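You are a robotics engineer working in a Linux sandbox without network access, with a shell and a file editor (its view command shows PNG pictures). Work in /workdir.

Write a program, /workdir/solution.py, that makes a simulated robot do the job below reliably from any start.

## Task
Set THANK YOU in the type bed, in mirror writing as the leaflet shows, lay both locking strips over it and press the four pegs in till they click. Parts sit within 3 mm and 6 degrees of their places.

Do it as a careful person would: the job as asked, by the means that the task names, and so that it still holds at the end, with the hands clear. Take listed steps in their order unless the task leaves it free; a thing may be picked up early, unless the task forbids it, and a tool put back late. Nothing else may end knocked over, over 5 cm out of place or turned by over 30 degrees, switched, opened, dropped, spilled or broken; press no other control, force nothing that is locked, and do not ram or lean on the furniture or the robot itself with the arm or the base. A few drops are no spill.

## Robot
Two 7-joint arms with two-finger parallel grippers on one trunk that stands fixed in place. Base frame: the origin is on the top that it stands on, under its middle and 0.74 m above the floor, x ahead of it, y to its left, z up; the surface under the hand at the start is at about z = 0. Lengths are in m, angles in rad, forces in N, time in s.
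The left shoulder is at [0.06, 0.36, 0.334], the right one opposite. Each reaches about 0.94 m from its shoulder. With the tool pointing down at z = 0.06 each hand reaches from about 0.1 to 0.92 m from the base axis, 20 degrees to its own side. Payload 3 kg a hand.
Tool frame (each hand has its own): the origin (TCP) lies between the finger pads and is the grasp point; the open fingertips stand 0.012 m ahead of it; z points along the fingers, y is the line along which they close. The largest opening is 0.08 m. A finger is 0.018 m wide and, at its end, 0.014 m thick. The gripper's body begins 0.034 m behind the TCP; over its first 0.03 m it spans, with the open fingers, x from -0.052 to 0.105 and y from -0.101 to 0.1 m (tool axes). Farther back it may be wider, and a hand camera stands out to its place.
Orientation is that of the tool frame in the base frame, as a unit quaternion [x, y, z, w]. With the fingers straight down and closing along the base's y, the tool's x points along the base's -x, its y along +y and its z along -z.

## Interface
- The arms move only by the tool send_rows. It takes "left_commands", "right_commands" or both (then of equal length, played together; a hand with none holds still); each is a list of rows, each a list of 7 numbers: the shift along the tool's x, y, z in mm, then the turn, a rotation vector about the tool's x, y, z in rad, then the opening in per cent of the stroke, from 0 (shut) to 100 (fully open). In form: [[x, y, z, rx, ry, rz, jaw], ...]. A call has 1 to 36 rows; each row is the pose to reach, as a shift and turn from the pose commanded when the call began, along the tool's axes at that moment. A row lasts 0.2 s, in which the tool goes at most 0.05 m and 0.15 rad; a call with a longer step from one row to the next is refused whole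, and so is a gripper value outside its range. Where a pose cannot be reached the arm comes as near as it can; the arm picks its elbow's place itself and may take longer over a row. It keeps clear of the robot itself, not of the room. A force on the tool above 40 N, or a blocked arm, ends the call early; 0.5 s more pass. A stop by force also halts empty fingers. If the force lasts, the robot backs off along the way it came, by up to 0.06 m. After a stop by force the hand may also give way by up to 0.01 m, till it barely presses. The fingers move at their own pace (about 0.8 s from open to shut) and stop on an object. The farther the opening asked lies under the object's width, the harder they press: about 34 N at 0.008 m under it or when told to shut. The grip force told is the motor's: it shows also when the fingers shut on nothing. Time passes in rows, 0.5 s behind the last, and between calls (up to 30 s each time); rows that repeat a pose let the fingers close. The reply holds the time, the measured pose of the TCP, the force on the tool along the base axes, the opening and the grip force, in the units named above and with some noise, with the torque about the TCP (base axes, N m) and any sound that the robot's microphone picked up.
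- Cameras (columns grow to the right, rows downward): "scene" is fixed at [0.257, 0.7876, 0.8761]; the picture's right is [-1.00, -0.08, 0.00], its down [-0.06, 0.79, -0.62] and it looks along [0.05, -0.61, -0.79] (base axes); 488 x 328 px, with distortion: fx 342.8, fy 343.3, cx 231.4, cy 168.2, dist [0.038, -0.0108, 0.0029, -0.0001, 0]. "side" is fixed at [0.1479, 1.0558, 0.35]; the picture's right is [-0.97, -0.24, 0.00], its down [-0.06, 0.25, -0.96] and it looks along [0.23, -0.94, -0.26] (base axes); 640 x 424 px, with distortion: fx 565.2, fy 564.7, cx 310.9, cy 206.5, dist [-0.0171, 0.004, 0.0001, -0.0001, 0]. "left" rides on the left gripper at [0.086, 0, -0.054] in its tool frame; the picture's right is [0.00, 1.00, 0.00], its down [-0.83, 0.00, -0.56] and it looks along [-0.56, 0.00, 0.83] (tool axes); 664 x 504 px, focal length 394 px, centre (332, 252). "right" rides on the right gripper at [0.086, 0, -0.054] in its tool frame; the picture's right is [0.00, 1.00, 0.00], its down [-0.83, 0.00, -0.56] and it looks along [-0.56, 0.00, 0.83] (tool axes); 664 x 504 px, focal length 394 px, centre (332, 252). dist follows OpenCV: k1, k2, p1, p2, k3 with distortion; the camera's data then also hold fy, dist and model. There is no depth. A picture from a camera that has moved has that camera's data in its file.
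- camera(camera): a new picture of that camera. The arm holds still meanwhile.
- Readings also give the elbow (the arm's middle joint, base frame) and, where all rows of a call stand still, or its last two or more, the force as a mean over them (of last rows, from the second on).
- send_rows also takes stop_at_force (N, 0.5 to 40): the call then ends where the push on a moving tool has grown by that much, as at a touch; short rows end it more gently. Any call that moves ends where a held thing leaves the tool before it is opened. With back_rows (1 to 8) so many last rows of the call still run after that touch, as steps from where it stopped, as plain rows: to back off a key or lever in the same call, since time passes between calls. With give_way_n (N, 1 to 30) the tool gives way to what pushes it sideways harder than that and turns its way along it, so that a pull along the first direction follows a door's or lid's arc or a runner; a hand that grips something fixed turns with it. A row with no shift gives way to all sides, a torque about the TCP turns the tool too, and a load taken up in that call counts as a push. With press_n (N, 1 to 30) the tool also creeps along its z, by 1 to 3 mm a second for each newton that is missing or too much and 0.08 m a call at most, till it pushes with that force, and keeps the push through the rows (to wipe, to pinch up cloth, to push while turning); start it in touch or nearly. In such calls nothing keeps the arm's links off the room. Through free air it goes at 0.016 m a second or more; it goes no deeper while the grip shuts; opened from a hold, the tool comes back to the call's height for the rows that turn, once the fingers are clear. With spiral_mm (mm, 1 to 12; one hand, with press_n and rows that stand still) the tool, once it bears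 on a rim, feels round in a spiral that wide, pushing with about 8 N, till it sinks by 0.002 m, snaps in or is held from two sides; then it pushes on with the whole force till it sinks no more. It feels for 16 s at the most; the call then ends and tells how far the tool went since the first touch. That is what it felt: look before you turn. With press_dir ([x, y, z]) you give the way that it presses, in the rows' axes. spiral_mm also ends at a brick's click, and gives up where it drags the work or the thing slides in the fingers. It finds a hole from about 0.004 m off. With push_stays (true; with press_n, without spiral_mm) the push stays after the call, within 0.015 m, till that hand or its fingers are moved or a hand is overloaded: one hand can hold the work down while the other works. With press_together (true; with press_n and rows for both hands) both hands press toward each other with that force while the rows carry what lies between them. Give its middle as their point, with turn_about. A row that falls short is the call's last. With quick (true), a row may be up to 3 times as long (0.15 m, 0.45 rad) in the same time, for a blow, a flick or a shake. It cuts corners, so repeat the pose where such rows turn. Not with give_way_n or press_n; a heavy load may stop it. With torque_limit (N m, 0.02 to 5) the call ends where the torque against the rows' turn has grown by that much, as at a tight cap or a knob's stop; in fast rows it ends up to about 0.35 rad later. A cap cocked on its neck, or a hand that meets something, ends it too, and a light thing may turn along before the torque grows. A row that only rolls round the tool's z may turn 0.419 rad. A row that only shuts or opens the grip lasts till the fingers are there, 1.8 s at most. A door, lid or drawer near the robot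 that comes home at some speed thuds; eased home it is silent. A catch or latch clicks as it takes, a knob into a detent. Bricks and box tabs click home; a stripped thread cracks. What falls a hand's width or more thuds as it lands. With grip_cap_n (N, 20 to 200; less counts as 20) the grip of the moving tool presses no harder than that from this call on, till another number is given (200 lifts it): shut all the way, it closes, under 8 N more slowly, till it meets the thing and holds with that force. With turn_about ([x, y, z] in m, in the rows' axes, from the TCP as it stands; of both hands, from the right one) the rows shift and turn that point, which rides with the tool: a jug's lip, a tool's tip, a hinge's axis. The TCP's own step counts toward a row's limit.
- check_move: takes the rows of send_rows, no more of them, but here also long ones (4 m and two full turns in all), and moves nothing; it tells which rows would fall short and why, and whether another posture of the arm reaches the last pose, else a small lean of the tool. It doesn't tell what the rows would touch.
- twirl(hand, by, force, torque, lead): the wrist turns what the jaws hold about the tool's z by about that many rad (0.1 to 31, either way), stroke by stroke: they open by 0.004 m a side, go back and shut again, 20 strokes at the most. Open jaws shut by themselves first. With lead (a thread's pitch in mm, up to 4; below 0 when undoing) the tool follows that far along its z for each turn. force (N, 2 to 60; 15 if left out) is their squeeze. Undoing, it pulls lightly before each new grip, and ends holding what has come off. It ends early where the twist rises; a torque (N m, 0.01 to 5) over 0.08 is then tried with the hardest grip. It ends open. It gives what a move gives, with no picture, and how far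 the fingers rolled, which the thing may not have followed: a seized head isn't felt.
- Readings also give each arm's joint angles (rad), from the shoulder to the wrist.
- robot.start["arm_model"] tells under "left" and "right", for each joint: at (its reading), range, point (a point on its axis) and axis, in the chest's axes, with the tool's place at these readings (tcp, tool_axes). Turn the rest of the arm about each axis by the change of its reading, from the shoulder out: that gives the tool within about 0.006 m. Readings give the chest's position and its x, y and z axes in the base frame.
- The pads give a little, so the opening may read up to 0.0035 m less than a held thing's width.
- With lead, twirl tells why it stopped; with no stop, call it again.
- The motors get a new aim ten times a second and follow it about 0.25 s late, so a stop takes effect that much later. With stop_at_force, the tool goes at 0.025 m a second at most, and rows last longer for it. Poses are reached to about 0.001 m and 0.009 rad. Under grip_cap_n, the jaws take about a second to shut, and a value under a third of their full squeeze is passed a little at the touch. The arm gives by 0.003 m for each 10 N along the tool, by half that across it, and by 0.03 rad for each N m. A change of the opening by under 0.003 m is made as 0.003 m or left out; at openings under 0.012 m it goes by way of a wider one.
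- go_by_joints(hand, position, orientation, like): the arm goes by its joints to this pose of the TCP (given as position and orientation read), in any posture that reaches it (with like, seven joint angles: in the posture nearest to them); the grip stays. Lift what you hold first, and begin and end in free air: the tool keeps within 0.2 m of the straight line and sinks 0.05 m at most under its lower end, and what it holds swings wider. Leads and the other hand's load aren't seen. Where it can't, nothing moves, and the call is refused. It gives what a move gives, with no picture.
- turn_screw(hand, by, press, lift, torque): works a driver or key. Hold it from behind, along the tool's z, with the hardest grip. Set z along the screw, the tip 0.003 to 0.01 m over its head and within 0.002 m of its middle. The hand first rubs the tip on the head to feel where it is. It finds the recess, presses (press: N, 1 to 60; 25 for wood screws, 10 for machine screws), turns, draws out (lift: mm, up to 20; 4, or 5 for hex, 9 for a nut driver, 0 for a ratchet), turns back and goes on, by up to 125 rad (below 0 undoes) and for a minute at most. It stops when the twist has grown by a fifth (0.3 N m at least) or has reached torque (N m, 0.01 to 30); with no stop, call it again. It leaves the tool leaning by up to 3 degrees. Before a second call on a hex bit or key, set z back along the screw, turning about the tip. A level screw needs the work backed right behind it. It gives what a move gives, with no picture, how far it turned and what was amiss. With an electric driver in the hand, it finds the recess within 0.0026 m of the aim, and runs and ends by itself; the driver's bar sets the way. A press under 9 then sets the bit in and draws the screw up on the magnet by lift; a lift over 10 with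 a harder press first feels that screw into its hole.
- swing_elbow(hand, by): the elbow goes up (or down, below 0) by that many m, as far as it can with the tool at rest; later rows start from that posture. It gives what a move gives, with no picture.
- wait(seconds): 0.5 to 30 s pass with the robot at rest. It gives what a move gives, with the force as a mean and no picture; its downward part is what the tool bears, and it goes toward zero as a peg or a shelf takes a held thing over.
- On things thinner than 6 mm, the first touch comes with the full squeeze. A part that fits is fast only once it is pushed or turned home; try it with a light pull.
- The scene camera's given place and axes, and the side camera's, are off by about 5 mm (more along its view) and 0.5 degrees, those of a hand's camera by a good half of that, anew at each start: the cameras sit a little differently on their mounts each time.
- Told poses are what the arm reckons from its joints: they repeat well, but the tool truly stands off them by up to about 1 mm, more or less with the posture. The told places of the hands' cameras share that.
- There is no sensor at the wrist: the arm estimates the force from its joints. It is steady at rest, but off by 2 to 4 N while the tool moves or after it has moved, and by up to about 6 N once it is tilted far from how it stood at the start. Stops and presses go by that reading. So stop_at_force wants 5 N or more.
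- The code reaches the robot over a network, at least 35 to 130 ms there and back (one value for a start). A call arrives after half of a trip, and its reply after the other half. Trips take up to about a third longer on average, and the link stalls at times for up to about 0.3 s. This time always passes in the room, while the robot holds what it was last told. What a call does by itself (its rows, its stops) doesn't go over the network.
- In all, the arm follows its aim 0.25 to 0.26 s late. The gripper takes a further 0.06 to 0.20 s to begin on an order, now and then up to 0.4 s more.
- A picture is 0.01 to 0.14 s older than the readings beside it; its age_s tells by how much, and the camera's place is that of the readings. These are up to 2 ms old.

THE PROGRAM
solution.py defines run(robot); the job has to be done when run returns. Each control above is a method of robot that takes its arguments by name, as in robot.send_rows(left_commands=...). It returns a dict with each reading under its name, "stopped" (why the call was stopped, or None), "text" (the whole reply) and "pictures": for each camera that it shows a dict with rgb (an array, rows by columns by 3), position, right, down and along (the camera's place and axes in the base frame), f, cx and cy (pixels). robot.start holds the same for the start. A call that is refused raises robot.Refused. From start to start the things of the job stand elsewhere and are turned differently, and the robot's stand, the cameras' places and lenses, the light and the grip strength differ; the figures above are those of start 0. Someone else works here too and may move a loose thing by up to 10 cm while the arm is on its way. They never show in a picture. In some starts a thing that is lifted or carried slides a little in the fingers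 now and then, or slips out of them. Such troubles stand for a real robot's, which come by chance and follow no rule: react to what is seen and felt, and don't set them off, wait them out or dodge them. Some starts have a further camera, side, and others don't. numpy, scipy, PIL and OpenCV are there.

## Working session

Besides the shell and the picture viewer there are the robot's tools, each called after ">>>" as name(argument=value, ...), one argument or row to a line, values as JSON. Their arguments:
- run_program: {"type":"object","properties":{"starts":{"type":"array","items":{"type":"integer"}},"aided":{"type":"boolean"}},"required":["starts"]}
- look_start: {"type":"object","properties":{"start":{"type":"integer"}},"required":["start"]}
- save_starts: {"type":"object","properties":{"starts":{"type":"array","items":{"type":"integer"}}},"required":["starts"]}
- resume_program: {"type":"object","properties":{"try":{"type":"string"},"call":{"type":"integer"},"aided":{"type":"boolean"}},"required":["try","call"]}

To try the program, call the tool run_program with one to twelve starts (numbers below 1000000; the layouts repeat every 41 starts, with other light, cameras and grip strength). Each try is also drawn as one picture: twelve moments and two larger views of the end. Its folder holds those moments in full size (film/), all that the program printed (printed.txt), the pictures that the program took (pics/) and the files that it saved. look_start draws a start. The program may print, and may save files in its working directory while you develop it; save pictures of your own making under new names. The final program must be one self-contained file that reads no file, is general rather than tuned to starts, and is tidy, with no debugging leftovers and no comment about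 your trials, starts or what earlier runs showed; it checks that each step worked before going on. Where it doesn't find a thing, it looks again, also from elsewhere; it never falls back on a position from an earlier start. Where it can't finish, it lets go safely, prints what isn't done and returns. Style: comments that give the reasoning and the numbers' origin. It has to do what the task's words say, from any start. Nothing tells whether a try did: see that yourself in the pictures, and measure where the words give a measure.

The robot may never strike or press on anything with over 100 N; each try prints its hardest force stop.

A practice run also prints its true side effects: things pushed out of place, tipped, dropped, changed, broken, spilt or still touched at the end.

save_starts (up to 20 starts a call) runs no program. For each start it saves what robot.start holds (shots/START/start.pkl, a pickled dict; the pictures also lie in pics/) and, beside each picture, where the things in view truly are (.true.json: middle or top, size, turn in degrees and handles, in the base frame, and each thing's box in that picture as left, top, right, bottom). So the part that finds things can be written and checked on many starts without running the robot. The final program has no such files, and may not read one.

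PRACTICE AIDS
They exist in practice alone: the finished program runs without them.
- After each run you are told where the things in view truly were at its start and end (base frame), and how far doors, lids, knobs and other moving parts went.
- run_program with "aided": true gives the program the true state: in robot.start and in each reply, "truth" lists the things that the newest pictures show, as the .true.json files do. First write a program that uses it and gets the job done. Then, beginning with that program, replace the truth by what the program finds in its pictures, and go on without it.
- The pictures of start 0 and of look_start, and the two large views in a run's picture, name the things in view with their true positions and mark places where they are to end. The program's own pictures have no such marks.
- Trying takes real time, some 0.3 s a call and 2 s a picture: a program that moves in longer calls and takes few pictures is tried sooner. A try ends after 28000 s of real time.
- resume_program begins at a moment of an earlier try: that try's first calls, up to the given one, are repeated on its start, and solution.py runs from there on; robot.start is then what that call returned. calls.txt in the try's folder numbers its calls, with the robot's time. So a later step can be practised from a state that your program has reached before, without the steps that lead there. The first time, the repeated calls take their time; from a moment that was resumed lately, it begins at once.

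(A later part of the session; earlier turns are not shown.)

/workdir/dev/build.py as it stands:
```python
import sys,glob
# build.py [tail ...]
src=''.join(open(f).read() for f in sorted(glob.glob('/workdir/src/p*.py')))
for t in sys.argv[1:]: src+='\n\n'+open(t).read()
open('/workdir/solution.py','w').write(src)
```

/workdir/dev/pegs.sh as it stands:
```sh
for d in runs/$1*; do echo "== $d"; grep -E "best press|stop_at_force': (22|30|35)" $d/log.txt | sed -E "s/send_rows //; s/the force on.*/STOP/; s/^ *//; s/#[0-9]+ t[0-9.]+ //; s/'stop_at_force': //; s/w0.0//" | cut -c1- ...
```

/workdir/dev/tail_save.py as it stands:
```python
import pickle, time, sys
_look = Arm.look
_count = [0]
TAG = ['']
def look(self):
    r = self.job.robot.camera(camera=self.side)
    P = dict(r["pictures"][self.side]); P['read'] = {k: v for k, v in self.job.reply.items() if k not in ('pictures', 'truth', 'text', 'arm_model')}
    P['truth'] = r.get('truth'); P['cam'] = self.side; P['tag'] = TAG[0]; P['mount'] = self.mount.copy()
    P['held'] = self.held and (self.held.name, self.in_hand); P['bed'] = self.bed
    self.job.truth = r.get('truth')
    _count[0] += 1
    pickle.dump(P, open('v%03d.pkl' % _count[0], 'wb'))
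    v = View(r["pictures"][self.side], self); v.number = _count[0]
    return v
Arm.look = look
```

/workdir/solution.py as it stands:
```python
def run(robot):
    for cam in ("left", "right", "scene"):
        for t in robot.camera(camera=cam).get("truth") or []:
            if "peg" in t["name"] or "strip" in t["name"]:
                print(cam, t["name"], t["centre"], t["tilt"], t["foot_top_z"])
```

>>> resume_program(
  try="038_start55",
  call=773,
  aided=true,
)

```text
start 55: the program ran to its end; ended at 1176 s after 3 calls; force stops 0; side effects: none; picture: runs/039_start55/film.png
truly, at the start (base frame, m): letter t block middle [0.208, 0.184, 0.019], turned 73.0 degrees; letter h block middle [0.355, -0.164, 0.019], turned -17.0 degrees; letter a block middle [0.345, -0.052, 0.019], turned -10.0 degrees; letter n block middle [0.504, -0.098, 0.019], turned 145.0 degrees; letter k block middle [0.091, 0.201, 0.019], turned 87.0 degrees; long locking strip middle [0.436, 0.456, 0.004], turned 61.0 degrees; letter y block middle [0.549, -0.236, 0.019], turned 130.0 degrees; letter o block middle [0.449, -0.007, 0.019], turned -8.0 degrees; letter u block middle [0.268, -0.265, 0.019], turned 164.0 degrees; short locking strip middle [0.44, 0.236, 0.004], turned -93.0 degrees; locking peg middle [0.302, -0.07, 0.009], turned 117.0 degrees; locking peg middle [0.187, -0.207, 0.009], turned 52.0 degrees; locking peg middle [0.383, 0.143, 0.012], turned -6.0 degrees; locking peg middle [0.597, -0.155, 0.009], turned 63.0 degrees; leaflet middle [0.664, 0.1, 0.133], turned -90.0 degrees; letter l block middle [0.28, -0.145, 0.019], turned -110.0 degrees
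truly, at the end (base frame, m): letter t block middle [0.339, 0.04, 0.031], turned -90.0 degrees; letter h block middle [0.339, 0.07, 0.031], turned 90.0 degrees; letter a block middle [0.339, 0.1, 0.031], turned -90.0 degrees; letter n block middle [0.339, 0.13, 0.031], turned -90.0 degrees; letter k block middle [0.339, 0.16, 0.031], turned -90.0 degrees; long locking strip middle [0.34, 0.1, 0.03], turned -90.0 degrees; letter y block middle [0.281, 0.07, 0.031], turned -90.0 degrees; letter o block middle [0.281, 0.1, 0.031], turned -90.0 degrees; letter u block middle [0.281, 0.13, 0.031], turned -90.0 degrees; short locking strip middle [0.281, 0.1, 0.03], turned -90.0 degrees; locking peg middle [0.339, 0.19, 0.034], turned 87.0 degrees; locking peg middle [0.281, 0.04, 0.035], turned 88.0 degrees; locking peg middle [0.281, 0.16, 0.034], turned -16.0 degrees; locking peg middle [0.339, 0.01, 0.034], turned -15.0 degrees; letter l block middle [0.28, -0.145, 0.019], turned -110.0 degrees; leaflet middle [0.664, 0.1, 0.133], turned -90.0 degrees
left long locking strip [0.34, 0.1, 0.03] 0 [0.026, 0.034]
left short locking strip [0.281, 0.1, 0.03] 0 [0.026, 0.034]
left locking peg [0.339, 0.19, 0.034] 0 [0.022, 0.046]
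left locking peg [0.281, 0.04, 0.035] 0 [0.023, 0.047]
left locking peg [0.281, 0.16, 0.034] 0 [0.022, 0.046]
left locking peg [0.339, 0.01, 0.034] 0 [0.022, 0.046]
right long locking strip [0.34, 0.1, 0.03] 0 [0.026, 0.034]
right short locking strip [0.281, 0.1, 0.03] 0 [0.026, 0.034]
right locking peg [0.339, 0.19, 0.034] 0 [0.022, 0.046]
right locking peg [0.281, 0.04, 0.035] 0 [0.023, 0.047]
right locking peg [0.281, 0.16, 0.034] 0 [0.022, 0.046]
right locking peg [0.339, 0.01, 0.034] 0 [0.022, 0.046]
scene long locking strip [0.34, 0.1, 0.03] 0 [0.026, 0.034]
scene short locking strip [0.281, 0.1, 0.03] 0 [0.026, 0.034]
scene locking peg [0.339, 0.19, 0.034] 0 [0.022, 0.046]
scene locking peg [0.281, 0.04, 0.035] 0 [0.023, 0.047]
scene locking peg [0.281, 0.16, 0.034] 0 [0.022, 0.046]
scene locking peg [0.339, 0.01, 0.034] 0 [0.022, 0.046]
```

```bash
cd /workdir && sed -i '1a import warnings; warnings.filterwarnings("ignore", message="Gimbal")' dev/tail_log.py && python dev/build.py dev/tail_save.py dev/tail_log.py && cat > dev/s.sh <<'E'
python /workdir/dev/sum.py $1 | sed 's/|[A-Z]#[0-9]*o* [lr~@o ]*//g; s/ Done: THANK.*//; s/|\(long\|short\)#[0-9]*o* [lr~@o ]*//g; s/|peg#[0-9]*o* [lrupsk~@o ]*PRESS#[0-9]* .snap. //g; s/INSPECT#[0-9]*o* *//g; /held thing left/d' | cut -c1-260
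E
cp -r src dev/src_v038
```

```text
(no output)
```

>>> run_program(
  starts=[66,67,68,69,72,73,74,76,77,78,81,82],
)

```text
start 66: the program ran to its end; ended at 1088 s after 745 calls; force stops 0; side effects: none; picture: runs/040_start66/film.png
truly, at the start (base frame, m): letter t block middle [0.124, 0.174, 0.019], turned 19.0 degrees; letter h block middle [0.291, -0.183, 0.019], turned -96.0 degrees; letter a block middle [0.409, 0.053, 0.019], turned -10.0 degrees; letter n block middle [0.444, -0.104, 0.019], turned -171.0 degrees; letter k block middle [0.434, 0.185, 0.019], turned 78.0 degrees; long locking strip middle [0.411, 0.318, 0.004], turned -58.0 degrees; letter y block middle [0.201, -0.132, 0.019], turned 30.0 degrees; letter o block middle [0.373, 0.178, 0.019], turned -174.0 degrees; letter u block middle [0.458, -0.007, 0.019], turned 73.0 degrees; short locking strip middle [0.133, 0.033, 0.004], turned -105.0 degrees; locking peg middle [0.229, -0.218, 0.009], turned -19.0 degrees; locking peg middle [0.493, -0.293, 0.009], turned 13.0 degrees; locking peg middle [0.378, -0.114, 0.009], turned -171.0 degrees; locking peg middle [0.319, -0.126, 0.009], turned -111.0 degrees; leaflet middle [0.651, -0.092, 0.133], turned -90.0 degrees; letter l block middle [0.28, -0.245, 0.019], turned -110.0 degrees
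truly, at the end (base frame, m): letter t block middle [0.339, -0.06, 0.031], turned -90.0 degrees; letter h block middle [0.339, -0.03, 0.031], turned -90.0 degrees; letter a block middle [0.339, 0.0, 0.031], turned -90.0 degrees; letter n block middle [0.339, 0.03, 0.031], turned -90.0 degrees; letter k block middle [0.339, 0.06, 0.031], turned -90.0 degrees; long locking strip middle [0.339, 0.0, 0.03], turned -90.0 degrees; letter y block middle [0.281, -0.03, 0.031], turned -90.0 degrees; letter o block middle [0.281, 0.0, 0.031], turned 90.0 degrees; letter u block middle [0.281, 0.03, 0.031], turned -90.0 degrees; short locking strip middle [0.281, 0.0, 0.03], turned 90.0 degrees; locking peg middle [0.281, 0.06, 0.034], turned 104.0 degrees; locking peg middle [0.281, -0.06, 0.034], turned -46.0 degrees; locking peg middle [0.339, 0.09, 0.034], turned -105.0 degrees; locking peg middle [0.339, -0.09, 0.034], turned -135.0 degrees
Done: THANK YOU is set, both strips lie over it and all four pegs clicked.

start 67: the program ran to its end; ended at 906 s after 597 calls; force stops 0; side effects: none; picture: runs/040_start67/film.png
truly, at the start (base frame, m): letter t block middle [0.372, 0.245, 0.019], turned -76.0 degrees; letter h block middle [0.177, -0.036, 0.019], turned 78.0 degrees; letter a block middle [0.463, 0.137, 0.019], turned -72.0 degrees; letter n block middle [0.206, 0.071, 0.019], turned -161.0 degrees; letter k block middle [0.299, -0.155, 0.019], turned -127.0 degrees; long locking strip middle [0.422, 0.387, 0.004], turned 11.0 degrees; letter y block middle [0.439, -0.427, 0.019], turned 12.0 degrees; letter o block middle [0.179, 0.173, 0.019], turned -157.0 degrees; letter u block middle [0.326, -0.295, 0.019], turned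 141.0 degrees; short locking strip middle [0.469, -0.066, 0.004], turned -171.0 degrees; locking peg middle [0.371, -0.451, 0.009], turned -75.0 degrees; locking peg middle [0.228, -0.408, 0.009], turned -130.0 degrees; locking peg middle [0.494, -0.059, 0.01], turned -114.0 degrees; locking peg middle [0.449, 0.003, 0.009], turned -62.0 degrees; leaflet middle [0.665, -0.026, 0.133], turned -90.0 degrees; carton of blank cards middle [0.69, -0.62, 0.035], turned -83.0 degrees
truly, at the end (base frame, m): letter t block middle [0.339, -0.06, 0.031], turned -90.0 degrees; letter h block middle [0.339, -0.03, 0.031], turned 90.0 degrees; letter a block middle [0.339, 0.0, 0.031], turned -90.0 degrees; letter n block middle [0.339, 0.03, 0.031], turned -90.0 degrees; letter k block middle [0.339, 0.06, 0.031], turned -90.0 degrees; long locking strip middle [0.339, 0.0, 0.03], turned -90.0 degrees; letter y block middle [0.281, -0.03, 0.031], turned -90.0 degrees; letter o block middle [0.281, 0.0, 0.031], turned -90.0 degrees; letter u block middle [0.281, 0.03, 0.031], turned -90.0 degrees; short locking strip middle [0.281, 0.0, 0.03], turned -90.0 degrees; locking peg middle [0.281, 0.06, 0.034], turned -88.0 degrees; locking peg middle [0.281, -0.06, 0.034], turned 105.0 degrees; locking peg middle [0.339, -0.09, 0.034], turned -164.0 degrees; locking peg middle [0.339, 0.09, 0.034], turned -88.0 degrees
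Done: THANK YOU is set, both strips lie over it and all four pegs clicked.

start 68: the program ran to its end; ended at 970 s after 647 calls; force stops 1, the hardest at 40 N; side effects: none; picture: runs/040_start68/film.png
truly, at the start (base frame, m): letter t block middle [0.3, 0.211, 0.019], turned -85.0 degrees; letter h block middle [0.475, -0.037, 0.019], turned -69.0 degrees; letter a block middle [0.298, 0.315, 0.019], turned 0.0 degrees; letter n block middle [0.185, 0.074, 0.019], turned -132.0 degrees; letter k block middle [0.339, 0.388, 0.019], turned -77.0 degrees; long locking strip middle [0.486, 0.42, 0.004], turned -179.0 degrees; letter y block middle [0.155, -0.188, 0.019], turned -77.0 degrees; letter o block middle [0.434, 0.053, 0.019], turned 147.0 degrees; letter u block middle [0.144, -0.02, 0.019], turned -108.0 degrees; short locking strip middle [0.489, 0.226, 0.004], turned -83.0 degrees; locking peg middle [0.491, 0.106, 0.009], turned -150.0 degrees; locking peg middle [0.316, -0.128, 0.009], turned 136.0 degrees; locking peg middle [0.531, -0.328, 0.009], turned 146.0 degrees; locking peg middle [0.204, -0.057, 0.009], turned 176.0 degrees; leaflet middle [0.664, 0.05, 0.133], turned -90.0 degrees; letter e block middle [0.285, 0.36, 0.019], turned -75.0 degrees
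truly, at the end (base frame, m): letter t block middle [0.339, -0.01, 0.031], turned -90.0 degrees; letter h block middle [0.339, 0.02, 0.031], turned -90.0 degrees; letter a block middle [0.339, 0.05, 0.031], turned -90.0 degrees; letter n block middle [0.339, 0.08, 0.031], turned -90.0 degrees; letter k block middle [0.339, 0.11, 0.031], turned -90.0 degrees; long locking strip middle [0.339, 0.051, 0.03], turned 90.0 degrees; letter y block middle [0.281, 0.02, 0.031], turned -90.0 degrees; letter o block middle [0.281, 0.05, 0.031], turned 90.0 degrees; letter u block middle [0.281, 0.08, 0.031], turned -90.0 degrees; short locking strip middle [0.281, 0.05, 0.03], turned -90.0 degrees; locking peg middle [0.339, -0.04, 0.034], turned 105.0 degrees; locking peg middle [0.281, 0.11, 0.034], turned 76.0 degrees; locking peg middle [0.281, -0.01, 0.034], turned 79.0 degrees; locking peg middle [0.339, 0.14, 0.034], turned 88.0 degrees; letter e block middle [0.285, 0.36, 0.019], turned -75.0 degrees
Done: THANK YOU is set, both strips lie over it and all four pegs clicked.

start 69: the program ran to its end; ended at 900 s after 612 calls; force stops 0; side effects: none; picture: runs/040_start69/film.png
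truly, at the start (base frame, m): letter t block middle [0.509, 0.362, 0.019], turned -90.0 degrees; letter h block middle [0.555, -0.326, 0.019], turned 94.0 degrees; letter a block middle [0.147, 0.238, 0.019], turned 27.0 degrees; letter n block middle [0.108, -0.182, 0.019], turned -71.0 degrees; letter k block middle [0.515, 0.041, 0.019], turned -166.0 degrees; long locking strip middle [0.397, 0.287, 0.004], turned -102.0 degrees; letter y block middle [0.469, -0.067, 0.019], turned -126.0 degrees; letter o block middle [0.174, -0.047, 0.019], turned 173.0 degrees; letter u block middle [0.353, -0.197, 0.019], turned 45.0 degrees; short locking strip middle [0.444, 0.067, 0.004], turned -95.0 degrees; locking peg middle [0.401, 0.006, 0.009], turned -12.0 degrees; locking peg middle [0.519, -0.236, 0.009], turned 110.0 degrees; locking peg middle [0.5, -0.119, 0.009], turned -59.0 degrees; locking peg middle [0.428, -0.416, 0.009], turned -127.0 degrees; leaflet middle [0.657, -0.025, 0.133], turned -92.0 degrees; printing ink tin middle [0.72, 0.57, 0.025], turned -86.0 degrees
truly, at the end (base frame, m): letter t block middle [0.339, -0.06, 0.031], turned -90.0 degrees; letter h block middle [0.339, -0.03, 0.031], turned 90.0 degrees; letter a block middle [0.339, 0.0, 0.031], turned -90.0 degrees; letter n block middle [0.339, 0.03, 0.031], turned -90.0 degrees; letter k block middle [0.339, 0.06, 0.031], turned -90.0 degrees; long locking strip middle [0.339, 0.0, 0.03], turned -90.0 degrees; letter y block middle [0.281, -0.03, 0.031], turned -90.0 degrees; letter o block middle [0.281, 0.0, 0.031], turned -90.0 degrees; letter u block middle [0.281, 0.03, 0.031], turned -90.0 degrees; short locking strip middle [0.281, 0.0, 0.03], turned -90.0 degrees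; locking peg middle [0.339, -0.09, 0.034], turned -90.0 degrees; locking peg middle [0.281, 0.06, 0.034], turned -76.0 degrees; locking peg middle [0.339, 0.09, 0.034], turned -74.0 degrees; locking peg middle [0.281, -0.06, 0.034], turned -95.0 degrees
Done: THANK YOU is set, both strips lie over it and all four pegs clicked.

start 72: the program ran to its end; ended at 866 s after 587 calls; force stops 0; side effects: none; picture: runs/040_start72/film.png
truly, at the start (base frame, m): letter t block middle [0.417, 0.347, 0.019], turned 152.0 degrees; letter h block middle [0.328, -0.18, 0.019], turned 86.0 degrees; letter a block middle [0.517, -0.073, 0.019], turned -175.0 degrees; letter n block middle [0.497, -0.263, 0.019], turned -54.0 degrees; letter k block middle [0.172, 0.033, 0.019], turned -58.0 degrees; long locking strip middle [0.477, 0.146, 0.004], turned -104.0 degrees; letter y block middle [0.331, -0.225, 0.019], turned -113.0 degrees; letter o block middle [0.323, 0.15, 0.019], turned -137.0 degrees; letter u block middle [0.302, -0.386, 0.019], turned 1.0 degrees; short locking strip middle [0.442, -0.065, 0.004], turned 103.0 degrees; locking peg middle [0.281, -0.159, 0.009], turned 35.0 degrees; locking peg middle [0.385, -0.095, 0.009], turned 17.0 degrees; locking peg middle [0.346, -0.292, 0.009], turned 174.0 degrees; locking peg middle [0.433, -0.033, 0.008], turned 123.0 degrees; leaflet middle [0.663, -0.012, 0.133], turned -91.0 degrees; letter e block middle [0.285, 0.31, 0.019], turned -75.0 degrees
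truly, at the end (base frame, m): letter t block middle [0.339, -0.06, 0.031], turned -90.0 degrees; letter h block middle [0.339, -0.03, 0.031], turned 90.0 degrees; letter a block middle [0.339, 0.0, 0.031], turned -90.0 degrees; letter n block middle [0.339, 0.03, 0.031], turned 90.0 degrees; letter k block middle [0.339, 0.06, 0.031], turned -90.0 degrees; long locking strip middle [0.339, 0.0, 0.03], turned -90.0 degrees; letter y block middle [0.281, -0.03, 0.031], turned -90.0 degrees; letter o block middle [0.281, 0.0, 0.031], turned -90.0 degrees; letter u block middle [0.281, 0.03, 0.031], turned -90.0 degrees; short locking strip middle [0.282, 0.0, 0.03], turned 90.0 degrees; locking peg middle [0.339, 0.09, 0.034], turned 90.0 degrees; locking peg middle [0.339, -0.09, 0.034], turned 16.0 degrees; locking peg middle [0.281, -0.06, 0.034], turned 91.0 degrees; locking peg middle [0.281, 0.06, 0.034], turned -74.0 degrees
Done: THANK YOU is set, both strips lie over it and all four pegs clicked.

start 73: the program ran to its end; ended at 870 s after 609 calls; force stops 0; side effects: none; picture: runs/040_start73/film.png
truly, at the start (base frame, m): letter t block middle [0.441, 0.17, 0.019], turned 39.0 degrees; letter h block middle [0.263, -0.365, 0.019], turned -158.0 degrees; letter a block middle [0.176, -0.002, 0.019], turned -160.0 degrees; letter n block middle [0.486, -0.001, 0.019], turned 33.0 degrees; letter k block middle [0.305, 0.112, 0.019], turned 109.0 degrees; long locking strip middle [0.506, 0.169, 0.004], turned -97.0 degrees; letter y block middle [0.386, -0.439, 0.019], turned 111.0 degrees; letter o block middle [0.203, -0.061, 0.019], turned 8.0 degrees; letter u block middle [0.449, -0.148, 0.019], turned -150.0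 degrees; short locking strip middle [0.421, 0.038, 0.004], turned -89.0 degrees; locking peg middle [0.229, -0.451, 0.009], turned -155.0 degrees; locking peg middle [0.501, -0.238, 0.009], turned -8.0 degrees; locking peg middle [0.412, -0.267, 0.009], turned 88.0 degrees; locking peg middle [0.379, -0.52, 0.009], turned 59.0 degrees; leaflet middle [0.664, -0.05, 0.133], turned -90.0 degrees; letter l block middle [0.28, -0.295, 0.019], turned -110.0 degrees
truly, at the end (base frame, m): letter t block middle [0.339, -0.11, 0.031], turned -90.0 degrees; letter h block middle [0.339, -0.08, 0.031], turned -90.0 degrees; letter a block middle [0.339, -0.05, 0.031], turned -90.0 degrees; letter n block middle [0.339, -0.02, 0.031], turned 90.0 degrees; letter k block middle [0.339, 0.01, 0.031], turned -90.0 degrees; long locking strip middle [0.339, -0.05, 0.03], turned -90.0 degrees; letter y block middle [0.281, -0.08, 0.031], turned -90.0 degrees; letter o block middle [0.281, -0.05, 0.031], turned -90.0 degrees; letter u block middle [0.281, -0.02, 0.031], turned -90.0 degrees; short locking strip middle [0.282, -0.05, 0.03], turned -90.0 degrees; locking peg middle [0.281, 0.01, 0.034], turned 76.0 degrees; locking peg middle [0.339, -0.14, 0.034], turned -105.0 degrees; locking peg middle [0.339, 0.04, 0.034], turned -104.0 degrees; locking peg middle [0.281, -0.11, 0.034], turned -97.0 degrees
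Done: THANK YOU is set, both strips lie over it and all four pegs clicked.

start 74: the program ran to its end; ended at 849 s after 561 calls; force stops 1, the hardest at 40 N; side effects: none; picture: runs/040_start74/film.png
truly, at the start (base frame, m): letter t block middle [0.278, 0.196, 0.019], turned -79.0 degrees; letter h block middle [0.339, -0.226, 0.019], turned -92.0 degrees; letter a block middle [0.166, 0.006, 0.019], turned 178.0 degrees; letter n block middle [0.516, -0.12, 0.019], turned -168.0 degrees; letter k block middle [0.368, 0.353, 0.019], turned -159.0 degrees; long locking strip middle [0.551, 0.284, 0.004], turned -175.0 degrees; letter y block middle [0.283, -0.15, 0.019], turned 32.0 degrees; letter o block middle [0.429, -0.091, 0.019], turned 38.0 degrees; letter u block middle [0.097, -0.208, 0.019], turned 148.0 degrees; short locking strip middle [0.468, 0.116, 0.004], turned -157.0 degrees; locking peg middle [0.262, -0.352, 0.009], turned -71.0 degrees; locking peg middle [0.484, -0.065, 0.009], turned -124.0 degrees; locking peg middle [0.48, -0.008, 0.009], turned -173.0 degrees; locking peg middle [0.174, -0.15, 0.009], turned 107.0 degrees; leaflet middle [0.662, 0.008, 0.133], turned -90.0 degrees; letter e block middle [0.285, 0.31, 0.019], turned -75.0 degrees
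truly, at the end (base frame, m): letter t block middle [0.339, -0.06, 0.031], turned -90.0 degrees; letter h block middle [0.339, -0.03, 0.031], turned -90.0 degrees; letter a block middle [0.339, 0.0, 0.031], turned -90.0 degrees; letter n block middle [0.339, 0.03, 0.031], turned -90.0 degrees; letter k block middle [0.339, 0.06, 0.031], turned -90.0 degrees; long locking strip middle [0.34, 0.0, 0.03], turned 90.0 degrees; letter y block middle [0.281, -0.03, 0.031], turned -90.0 degrees; letter o block middle [0.281, 0.0, 0.031], turned 90.0 degrees; letter u block middle [0.281, 0.03, 0.031], turned -90.0 degrees; short locking strip middle [0.281, 0.0, 0.03], turned 90.0 degrees; locking peg middle [0.281, -0.06, 0.034], turned 95.0 degrees; locking peg middle [0.339, 0.09, 0.034], turned -105.0 degrees; locking peg middle [0.339, -0.09, 0.034], turned -98.0 degrees; locking peg middle [0.281, 0.06, 0.034], turned 87.0 degrees
Done: THANK YOU is set, both strips lie over it and all four pegs clicked.

start 76: the program ran to its end; ended at 1333 s after 890 calls; force stops 0; side effects: none; picture: runs/040_start76/film.png
truly, at the start (base frame, m): letter t block middle [0.415, 0.234, 0.019], turned 85.0 degrees; letter h block middle [0.195, -0.325, 0.019], turned 121.0 degrees; letter a block middle [0.254, -0.108, 0.019], turned -67.0 degrees; letter n block middle [0.479, -0.246, 0.019], turned -107.0 degrees; letter k block middle [0.493, 0.298, 0.019], turned -170.0 degrees; long locking strip middle [0.319, 0.331, 0.004], turned 79.0 degrees; letter y block middle [0.543, -0.218, 0.019], turned -179.0 degrees; letter o block middle [0.06, 0.074, 0.019], turned -141.0 degrees; letter u block middle [0.311, -0.131, 0.019], turned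 -79.0 degrees; short locking strip middle [0.431, 0.033, 0.004], turned -74.0 degrees; locking peg middle [0.182, -0.193, 0.009], turned -128.0 degrees; locking peg middle [0.435, -0.081, 0.009], turned 25.0 degrees; locking peg middle [0.361, -0.043, 0.009], turned -130.0 degrees; locking peg middle [0.441, 0.017, 0.017], turned 92.0 degrees; leaflet middle [0.613, 0.028, 0.133], turned -91.0 degrees; carton of blank cards middle [0.64, -0.57, 0.035], turned -83.0 degrees
truly, at the end (base frame, m): letter t block middle [0.289, -0.01, 0.031], turned -90.0 degrees; letter h block middle [0.289, 0.02, 0.031], turned 90.0 degrees; letter a block middle [0.289, 0.05, 0.031], turned -90.0 degrees; letter n block middle [0.289, 0.08, 0.031], turned -90.0 degrees; letter k block middle [0.289, 0.11, 0.031], turned -90.0 degrees; long locking strip middle [0.289, 0.05, 0.03], turned 90.0 degrees; letter y block middle [0.231, 0.02, 0.031], turned -90.0 degrees; letter o block middle [0.231, 0.05, 0.031], turned 90.0 degrees; letter u block middle [0.231, 0.08, 0.031], turned -90.0 degrees; short locking strip middle [0.23, 0.05, 0.03], turned -90.0 degrees; locking peg middle [0.289, 0.14, 0.034], turned 16.0 degrees; locking peg middle [0.231, 0.11, 0.034], turned 14.0 degrees; locking peg middle [0.231, -0.01, 0.035], turned -104.0 degrees; locking peg middle [0.289, -0.04, 0.034], turned 134.0 degrees
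Done: THANK YOU is set, both strips lie over it and all four pegs clicked.

start 77: the program ran to its end; ended at 944 s after 597 calls; force stops 0; side effects: none; picture: runs/040_start77/film.png
truly, at the start (base frame, m): letter t block middle [0.385, 0.393, 0.019], turned -59.0 degrees; letter h block middle [0.427, 0.091, 0.019], turned 160.0 degrees; letter a block middle [0.178, 0.176, 0.019], turned 21.0 degrees; letter n block middle [0.211, -0.174, 0.019], turned 128.0 degrees; letter k block middle [0.239, 0.384, 0.019], turned -164.0 degrees; long locking strip middle [0.438, 0.485, 0.004], turned -176.0 degrees; letter y block middle [0.162, -0.111, 0.019], turned -34.0 degrees; letter o block middle [0.413, 0.177, 0.019], turned -55.0 degrees; letter u block middle [0.369, -0.144, 0.019], turned -88.0 degrees; short locking strip middle [0.486, 0.225, 0.004], turned 72.0 degrees; locking peg middle [0.391, 0.023, 0.009], turned -173.0 degrees; locking peg middle [0.285, 0.038, 0.009], turned 112.0 degrees; locking peg middle [0.493, 0.159, 0.01], turned 5.0 degrees; locking peg middle [0.217, -0.075, 0.009], turned -21.0 degrees; leaflet middle [0.66, 0.221, 0.133], turned -88.0 degrees; letter l block middle [0.28, -0.045, 0.019], turned -110.0 degrees
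truly, at the end (base frame, m): letter t block middle [0.339, 0.14, 0.031], turned -90.0 degrees; letter h block middle [0.339, 0.17, 0.031], turned 90.0 degrees; letter a block middle [0.339, 0.2, 0.031], turned -90.0 degrees; letter n block middle [0.339, 0.23, 0.031], turned 90.0 degrees; letter k block middle [0.339, 0.26, 0.031], turned -90.0 degrees; long locking strip middle [0.339, 0.2, 0.03], turned 90.0 degrees; letter y block middle [0.281, 0.17, 0.031], turned -90.0 degrees; letter o block middle [0.281, 0.2, 0.031], turned -90.0 degrees; letter u block middle [0.281, 0.23, 0.031], turned -90.0 degrees; short locking strip middle [0.281, 0.2, 0.03], turned 90.0 degrees; locking peg middle [0.281, 0.26, 0.034], turned 90.0 degrees; locking peg middle [0.281, 0.14, 0.034], turned 86.0 degrees; locking peg middle [0.339, 0.11, 0.034], turned 76.0 degrees; locking peg middle [0.339, 0.29, 0.034], turned 106.0 degrees; letter e block middle [0.285, 0.51, 0.019], turned -75.0 degrees
Done: THANK YOU is set, both strips lie over it and all four pegs clicked.

start 78: the program ran to its end; ended at 810 s after 552 calls; force stops 0; side effects: none; picture: runs/040_start78/film.png
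truly, at the start (base frame, m): letter t block middle [0.226, 0.201, 0.019], turned -60.0 degrees; letter h block middle [0.247, -0.187, 0.019], turned -62.0 degrees; letter a block middle [0.248, 0.145, 0.019], turned -71.0 degrees; letter n block middle [0.513, -0.201, 0.019], turned -76.0 degrees; letter k block middle [0.337, 0.205, 0.019], turned 50.0 degrees; long locking strip middle [0.581, 0.242, 0.004], turned -171.0 degrees; letter y block middle [0.38, -0.164, 0.019], turned -144.0 degrees; letter o block middle [0.488, 0.353, 0.019], turned 172.0 degrees; letter u block middle [0.287, -0.327, 0.019], turned 12.0 degrees; short locking strip middle [0.475, -0.018, 0.004], turned -60.0 degrees; locking peg middle [0.371, -0.356, 0.009], turned -124.0 degrees; locking peg middle [0.197, -0.078, 0.009], turned 162.0 degrees; locking peg middle [0.353, -0.29, 0.009], turned -87.0 degrees; locking peg middle [0.339, -0.24, 0.009], turned 67.0 degrees; leaflet middle [0.66, -0.024, 0.133], turned -92.0 degrees; letter l block middle [0.28, -0.245, 0.019], turned -110.0 degrees
truly, at the end (base frame, m): letter t block middle [0.339, -0.06, 0.031], turned -89.0 degrees; letter h block middle [0.339, -0.03, 0.031], turned -90.0 degrees; letter a block middle [0.339, 0.0, 0.031], turned -90.0 degrees; letter n block middle [0.339, 0.03, 0.031], turned -90.0 degrees; letter k block middle [0.339, 0.06, 0.031], turned -90.0 degrees; long locking strip middle [0.339, 0.0, 0.03], turned 90.0 degrees; letter y block middle [0.281, -0.03, 0.031], turned -90.0 degrees; letter o block middle [0.281, 0.0, 0.031], turned 90.0 degrees; letter u block middle [0.281, 0.03, 0.031], turned -90.0 degrees; short locking strip middle [0.281, 0.0, 0.03], turned -90.0 degrees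; locking peg middle [0.339, -0.09, 0.034], turned -91.0 degrees; locking peg middle [0.339, 0.09, 0.034], turned 101.0 degrees; locking peg middle [0.281, -0.06, 0.034], turned 87.0 degrees; locking peg middle [0.281, 0.06, 0.034], turned 102.0 degrees
Done: THANK YOU is set, both strips lie over it and all four pegs clicked.

start 81: the program ran to its end; ended at 907 s after 632 calls; force stops 0; side effects: none; picture: runs/040_start81/film.png
truly, at the start (base frame, m): letter t block middle [0.479, 0.306, 0.019], turned 24.0 degrees; letter h block middle [0.109, -0.243, 0.019], turned 48.0 degrees; letter a block middle [0.212, 0.074, 0.019], turned 169.0 degrees; letter n block middle [0.368, -0.122, 0.019], turned 132.0 degrees; letter k block middle [0.22, 0.251, 0.019], turned -163.0 degrees; long locking strip middle [0.488, 0.144, 0.004], turned -110.0 degrees; letter y block middle [0.484, -0.001, 0.019], turned 97.0 degrees; letter o block middle [0.113, 0.084, 0.019], turned 45.0 degrees; letter u block middle [0.425, 0.01, 0.019], turned 0.0 degrees; short locking strip middle [0.338, 0.325, 0.004], turned 5.0 degrees; locking peg middle [0.239, -0.035, 0.009], turned 75.0 degrees; locking peg middle [0.124, -0.04, 0.009], turned -104.0 degrees; locking peg middle [0.178, -0.142, 0.009], turned 15.0 degrees; locking peg middle [0.538, -0.085, 0.009], turned 90.0 degrees; leaflet middle [0.664, 0.1, 0.133], turned -90.0 degrees; letter e block middle [0.285, 0.41, 0.019], turned -75.0 degrees
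truly, at the end (base frame, m): letter t block middle [0.339, 0.04, 0.031], turned -90.0 degrees; letter h block middle [0.339, 0.07, 0.031], turned -90.0 degrees; letter a block middle [0.339, 0.1, 0.031], turned -90.0 degrees; letter n block middle [0.339, 0.13, 0.031], turned 90.0 degrees; letter k block middle [0.339, 0.16, 0.031], turned -90.0 degrees; long locking strip middle [0.339, 0.1, 0.03], turned -90.0 degrees; letter y block middle [0.281, 0.07, 0.031], turned -90.0 degrees; letter o block middle [0.281, 0.1, 0.031], turned -90.0 degrees; letter u block middle [0.281, 0.13, 0.031], turned -90.0 degrees; short locking strip middle [0.281, 0.1, 0.03], turned -90.0 degrees; locking peg middle [0.281, 0.04, 0.034], turned 105.0 degrees; locking peg middle [0.281, 0.16, 0.034], turned 46.0 degrees; locking peg middle [0.339, 0.19, 0.034], turned 90.0 degrees; locking peg middle [0.339, 0.01, 0.034], turned 103.0 degrees; letter e block middle [0.285, 0.41, 0.019], turned -75.0 degrees
Done: THANK YOU is set, both strips lie over it and all four pegs clicked.

start 82: the program ran to its end; ended at 1072 s after 687 calls; force stops 0; side effects: none; picture: runs/040_start82/film.png
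truly, at the start (base frame, m): letter t block middle [0.382, 0.247, 0.019], turned -94.0 degrees; letter h block middle [0.29, -0.015, 0.019], turned 174.0 degrees; letter a block middle [0.429, 0.376, 0.019], turned 89.0 degrees; letter n block middle [0.449, -0.023, 0.019], turned 23.0 degrees; letter k block middle [0.141, 0.199, 0.019], turned -81.0 degrees; long locking strip middle [0.33, 0.424, 0.004], turned 95.0 degrees; letter y block middle [0.264, -0.176, 0.019], turned -162.0 degrees; letter o block middle [0.187, 0.322, 0.019], turned -32.0 degrees; letter u block middle [0.08, 0.042, 0.019], turned 19.0 degrees; short locking strip middle [0.417, 0.127, 0.004], turned -38.0 degrees; locking peg middle [0.452, 0.255, 0.009], turned 30.0 degrees; locking peg middle [0.341, 0.222, 0.009], turned 92.0 degrees; locking peg middle [0.077, -0.214, 0.009], turned 158.0 degrees; locking peg middle [0.515, -0.07, 0.009], turned -60.0 degrees; leaflet middle [0.605, 0.252, 0.133], turned -91.0 degrees; carton of blank cards middle [0.64, -0.47, 0.035], turned -83.0 degrees
truly, at the end (base frame, m): letter t block middle [0.289, 0.09, 0.031], turned -90.0 degrees; letter h block middle [0.289, 0.12, 0.031], turned 90.0 degrees; letter a block middle [0.289, 0.15, 0.031], turned -90.0 degrees; letter n block middle [0.289, 0.18, 0.031], turned 90.0 degrees; letter k block middle [0.289, 0.21, 0.031], turned -90.0 degrees; long locking strip middle [0.289, 0.15, 0.03], turned 90.0 degrees; letter y block middle [0.231, 0.12, 0.031], turned -90.0 degrees; letter o block middle [0.231, 0.15, 0.031], turned -90.0 degrees; letter u block middle [0.231, 0.18, 0.031], turned -90.0 degrees; short locking strip middle [0.232, 0.151, 0.03], turned -90.0 degrees; locking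 peg middle [0.289, 0.24, 0.034], turned 105.0 degrees; locking peg middle [0.289, 0.06, 0.034], turned 76.0 degrees; locking peg middle [0.231, 0.09, 0.034], turned 105.0 degrees; locking peg middle [0.231, 0.21, 0.034], turned 86.0 degrees; letter e block middle [0.235, 0.46, 0.019], turned -75.0 degrees
Done: THANK YOU is set, both strips lie over it and all four pegs clicked.
```

```bash
cd /workdir; sh dev/s.sh 040; grep -n -B6 -A3 "passed its limit" runs/040_start{68,74}/log.txt | cut -d/ -f2- | cut -c1-230; sh dev/pegs.sh 040_start76 | cut -c1-300
```

```text
== 040_start66 ['741', '1087.5']
oo SURVEY#20RRRxR 
   [Lost the short strip slipped out of the right hand] SEARCH#394 EXAMINE#397 r |peg#496 rlo l
   [Lost a peg slipped out of the left hand] SEARCH#525 EXAMINE#528 lbo
   [Lost a peg slipped out of the left hand] SEARCH#546 EXAMINE#548 lsk~ lloo ro@ PRESS#610 'snap' 
== 040_start67 ['594', '905.7']
 SURVEY#20RRRxo |peg#384 rbo lup~ lloo ro@ PRESS#466 'snap' 
== 040_start68 ['647', '970.2']
o SURVEY#20oo |long#307
   [Lost the long strip is no longer where it was] SEARCH#311 EXAMINE#313 l |peg#473 llo
   [Lost a peg slipped out of the left hand] SEARCH#487 EXAMINE#492 llo r PRESS#539 'snap' |peg#546 rlo
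   [Lost a peg slipped out of the right hand] SEARCH#559 EXAMINE#561 lsk~ rlo l PRESS#636 'snap' 
== 040_start69 ['609', '899.9']
oo SURVEY#20RRRxo 
== 040_start72 ['582', '866.4']
oo SURVEY#20RRRR |U#273R l 
== 040_start73 ['608', '869.6']
 SURVEY#20 |H#71R l~ l@ 
== 040_start74 ['557', '849.2']
 SURVEY#20RRRxR 
== 040_start76 ['885', '1333.1']
 SURVEY#20o |N#154
   [Lost block N is no longer where it was] SEARCH#160 EXAMINE#162 r~ r 
   [Lost the long strip slipped out of the right hand] SEARCH#377 EXAMINE#382 r |peg#446 rlo
   [Lost a peg slipped out of the right hand] SEARCH#464 EXAMINE#469 rup~
   [Setback there is no free spot for a peg]~
   [Setback there is no free spot for a peg]~
   [Setback there is no free spot for a peg]~
   [Setback there is no free spot for a peg]~
   [Setback there is no free spot for a peg]~
   [Setback there is no free spot for a peg]~
   [Setback there is no free spot for a peg]~
   [Setback there is no free spot for a peg]~
   [Setback there is no free spot for a peg]~
   [Setback there is no free spot for a peg]~
   [Setback there is no free spot for a peg] EMPTY_HANDS#495~
   [Setback there is no free spot for a peg] cpu40
   [Setback a peg is not in its place: there is no free spot for a peg] |peg#498 rup False
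   [Lost a peg was missed] SEARCH#511 EXAMINE#516 rsk~ rlo l@ PRESS#603 'snap' |peg#610 rboo lup~ llo r@ PRESS#690 'snap' RRRRR 
== 040_start77 ['596', '944.4']
 SURVEY#20R |T#61oo
   [Lost block T is no longer where it was] SEARCH#67 EXAMINE#69 lo@ 
== 040_start78 ['552', '810.3']
oo SURVEY#20o 
== 040_start81 ['632', '906.6']
 SURVEY#20 
== 040_start82 ['685', '1072.1']
 SURVEY#21R |peg#604Rx lsk~ llo r@ PRESS#673 'snap' 
040_start68/log.txt-540-       best best Fit(<[282.3  -9.1  49.6] [89.9  0.1 -0.2]> 0.90 132)
040_start68/log.txt-541-       in hand view104 ok off grasp [-0.2  0.9  1.5  0.4  0.4 -0. ]
040_start68/log.txt-542-    fit (view104) dark moved [0. 0. 0.] [0. 0. 0.] 0.00 0
040_start68/log.txt-543-    #634 t949.8 send_rows left {'stop_at_force': 7} [281.5  -9.6  56. ] F [-1.3 -0.3  5.1] w16.4  
040_start68/log.txt-544-    #636 press  left peg<[281.5  -8.9  33.7] [90.3 -0.  -0. ]> <[282.2  -9.9  34.1] [90. -0. -0.]> 3
040_start68/log.txt-545-         best press Fit(<[282.  -11.3  38.9] [90.   0.3 -0.6]> 0.87 120)
040_start68/log.txt:546:      #640 t958.2 send_rows left {'stop_at_force': 22} [281.6  -9.5  58.6] F [-0.1 -0.2 -0.1] w0.3 {'heard': 'snap'} the force on the tool passed its limit at 40 N (the readings
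040_start68/log.txt-547-      #642 t962.5 send_rows left {'stop_at_force': 18} [281.7  -8.9  58.4] F [-1.  -0.7  0.7] w0.0  the force on the tool changed by as much as was asked; the c
040_start68/log.txt-548-    -> True 
040_start68/log.txt-549-#643 inspect  [4 steps]
--
040_start74/log.txt-464-    fit (view89) dark moved [0. 0. 0.] [0. 0. 0.] 0.00 0
040_start74/log.txt-465-    #542 t809.7 send_rows right {'stop_at_force': 7} [280.9 -59.2  57.2] F [0.1 0.  0.6] w16.6  the force on the tool changed by as much as was asked; the c
040_start74/log.txt-466-    #543 t817.7 send_rows right {'press_n': 11, 'spiral_mm': 4} [280.1 -59.2  52.8] F [-0.2  0.1  0.5] w16.4 {'first touch': [-0.0009, 0.0002, -0.0041]} it sank and bears again, or is held from two sides; t
040_start74/log.txt-467-    #545 press  right peg<[280.8 -58.9  34.1] [-90.2   0.    0. ]> <[280.8 -58.9  34.1] [-90.2   0.    0. ]> 3
040_start74/log.txt-468-         best press Fit(<[280.6 -58.4  39.1] [-90.2   1.9  -0.3]> 0.90 120)
040_start74/log.txt-469-      #549 t825.8 send_rows right {'stop_at_force': 22} [281.  -59.8  62.8] F [ 0.1 -0.8  1.2] w0.0  the force on the tool changed by as much as was asked; the c
040_start74/log.txt:470:      #551 t830.2 send_rows right {'stop_at_force': 30} [279.9 -59.   58.1] F [0.7 0.6 2.8] w0.0 {'heard': 'snap'} the force on the tool passed its limit at 40 N (the readings
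040_start74/log.txt-471-      #553 t833.6 send_rows right {'stop_at_force': 18} [279.9 -59.2  58.3] F [0.2 0.7 3.1] w0.0  the force on the tool changed by as much as was asked; the c
040_start74/log.txt-472-    -> True 
040_start74/log.txt-473-#554 inspect  [4 steps]
== runs/040_start76

best press Fit(<[288.4 -39.6  38.4] [-70.3   1.4   0.5]> 0.96 120) | left {22} [288.1 -39.8  58.5] F [-1.6  1.9  3.1]  {'heard': 'snap'} STOP | 
best press Fit(<[230.7 108.8  39.5] [129.8  -0.9   0.6]> 0.95 120) | right {22} [231.5 109.9  62.9] F [ 1.3 -0.1  1.1]   STOP | right {30} [230.9 108.   58.3] F [-0.1  0.3  0.8]  {'heard': 'snap'} STOP | 
best press Fit(<[230.1 -10.2  38. ] [79.7 -1.6  0.3]> 0.87 120) | left {22} [230.3  -9.6  62. ] F [-0.6  0.2 -1. ]  {'heard': 'snap'} STOP | 
best press Fit(<[289.  139.6  39.2] [-90.2   0.3  -0.2]> 0.93 120) | right {22} [290.  139.5  58.3] F [ 4.6  3.5 21.2]  {'heard': 'snap'}  | 
```

```bash
cd /workdir && wc -l src/*.py && ls dev runs | head -120
```

```text
   384 src/p1_geometry.py
   418 src/p2_arm.py
   699 src/p3_vision.py
   236 src/p4_plan.py
   528 src/p5_job.py
  2265 total
dev:
ba.py
ba2.py
base0.py
beds.pkl
beds.py
build.py
cal7.npy
drops.py
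elb.py
feas.py
lg.sh
lib.py
m1.py
m2.py
mock.py
mont.py
pegs.sh
plot.py
pr.py
pr2.py
resume.py
s.sh
src_v020
src_v024
src_v027
src_v032
src_v035
src_v038
sub.py
sum.py
t1.py
t2.py
t3.py
t4.py
t5.py
t6.py
t7.py
t8.py
t9.py
t_search.py
t_search2.py
t_tilt.py
tail_collect.py
tail_drop.py
tail_log.py
tail_peg.py
tail_probe.py
tail_save.py
tail_x.py
truth.py
util.py

runs:
002_start1
005_start0
006_start0
007_start0
008_start0
009_start1
009_start19
010_start12
010_start19
010_start2
010_start21
010_start3
010_start5
010_start6
010_start9
011_start21
012_start0
013_start0
014_start0
015_start0
015_start1
016_start1
017_start3
018_start3
019_start3
020_start0
020_start1
020_start19
020_start38
021_start0
022_start19
023_start0
024_start22
024_start24
024_start29
024_start7
025_start7
026_start10
026_start39
027_start10
027_start39
028_start10
028_start34
028_start5
028_start7
029_start10
030_start10
030_start5
030_start7
031_start11
031_start12
031_start13
031_start2
031_start4
031_start6
031_start8
031_start9
032_start14
032_start15
032_start16
032_start17
032_start18
032_start20
032_start21
032_start23
032_start25
```

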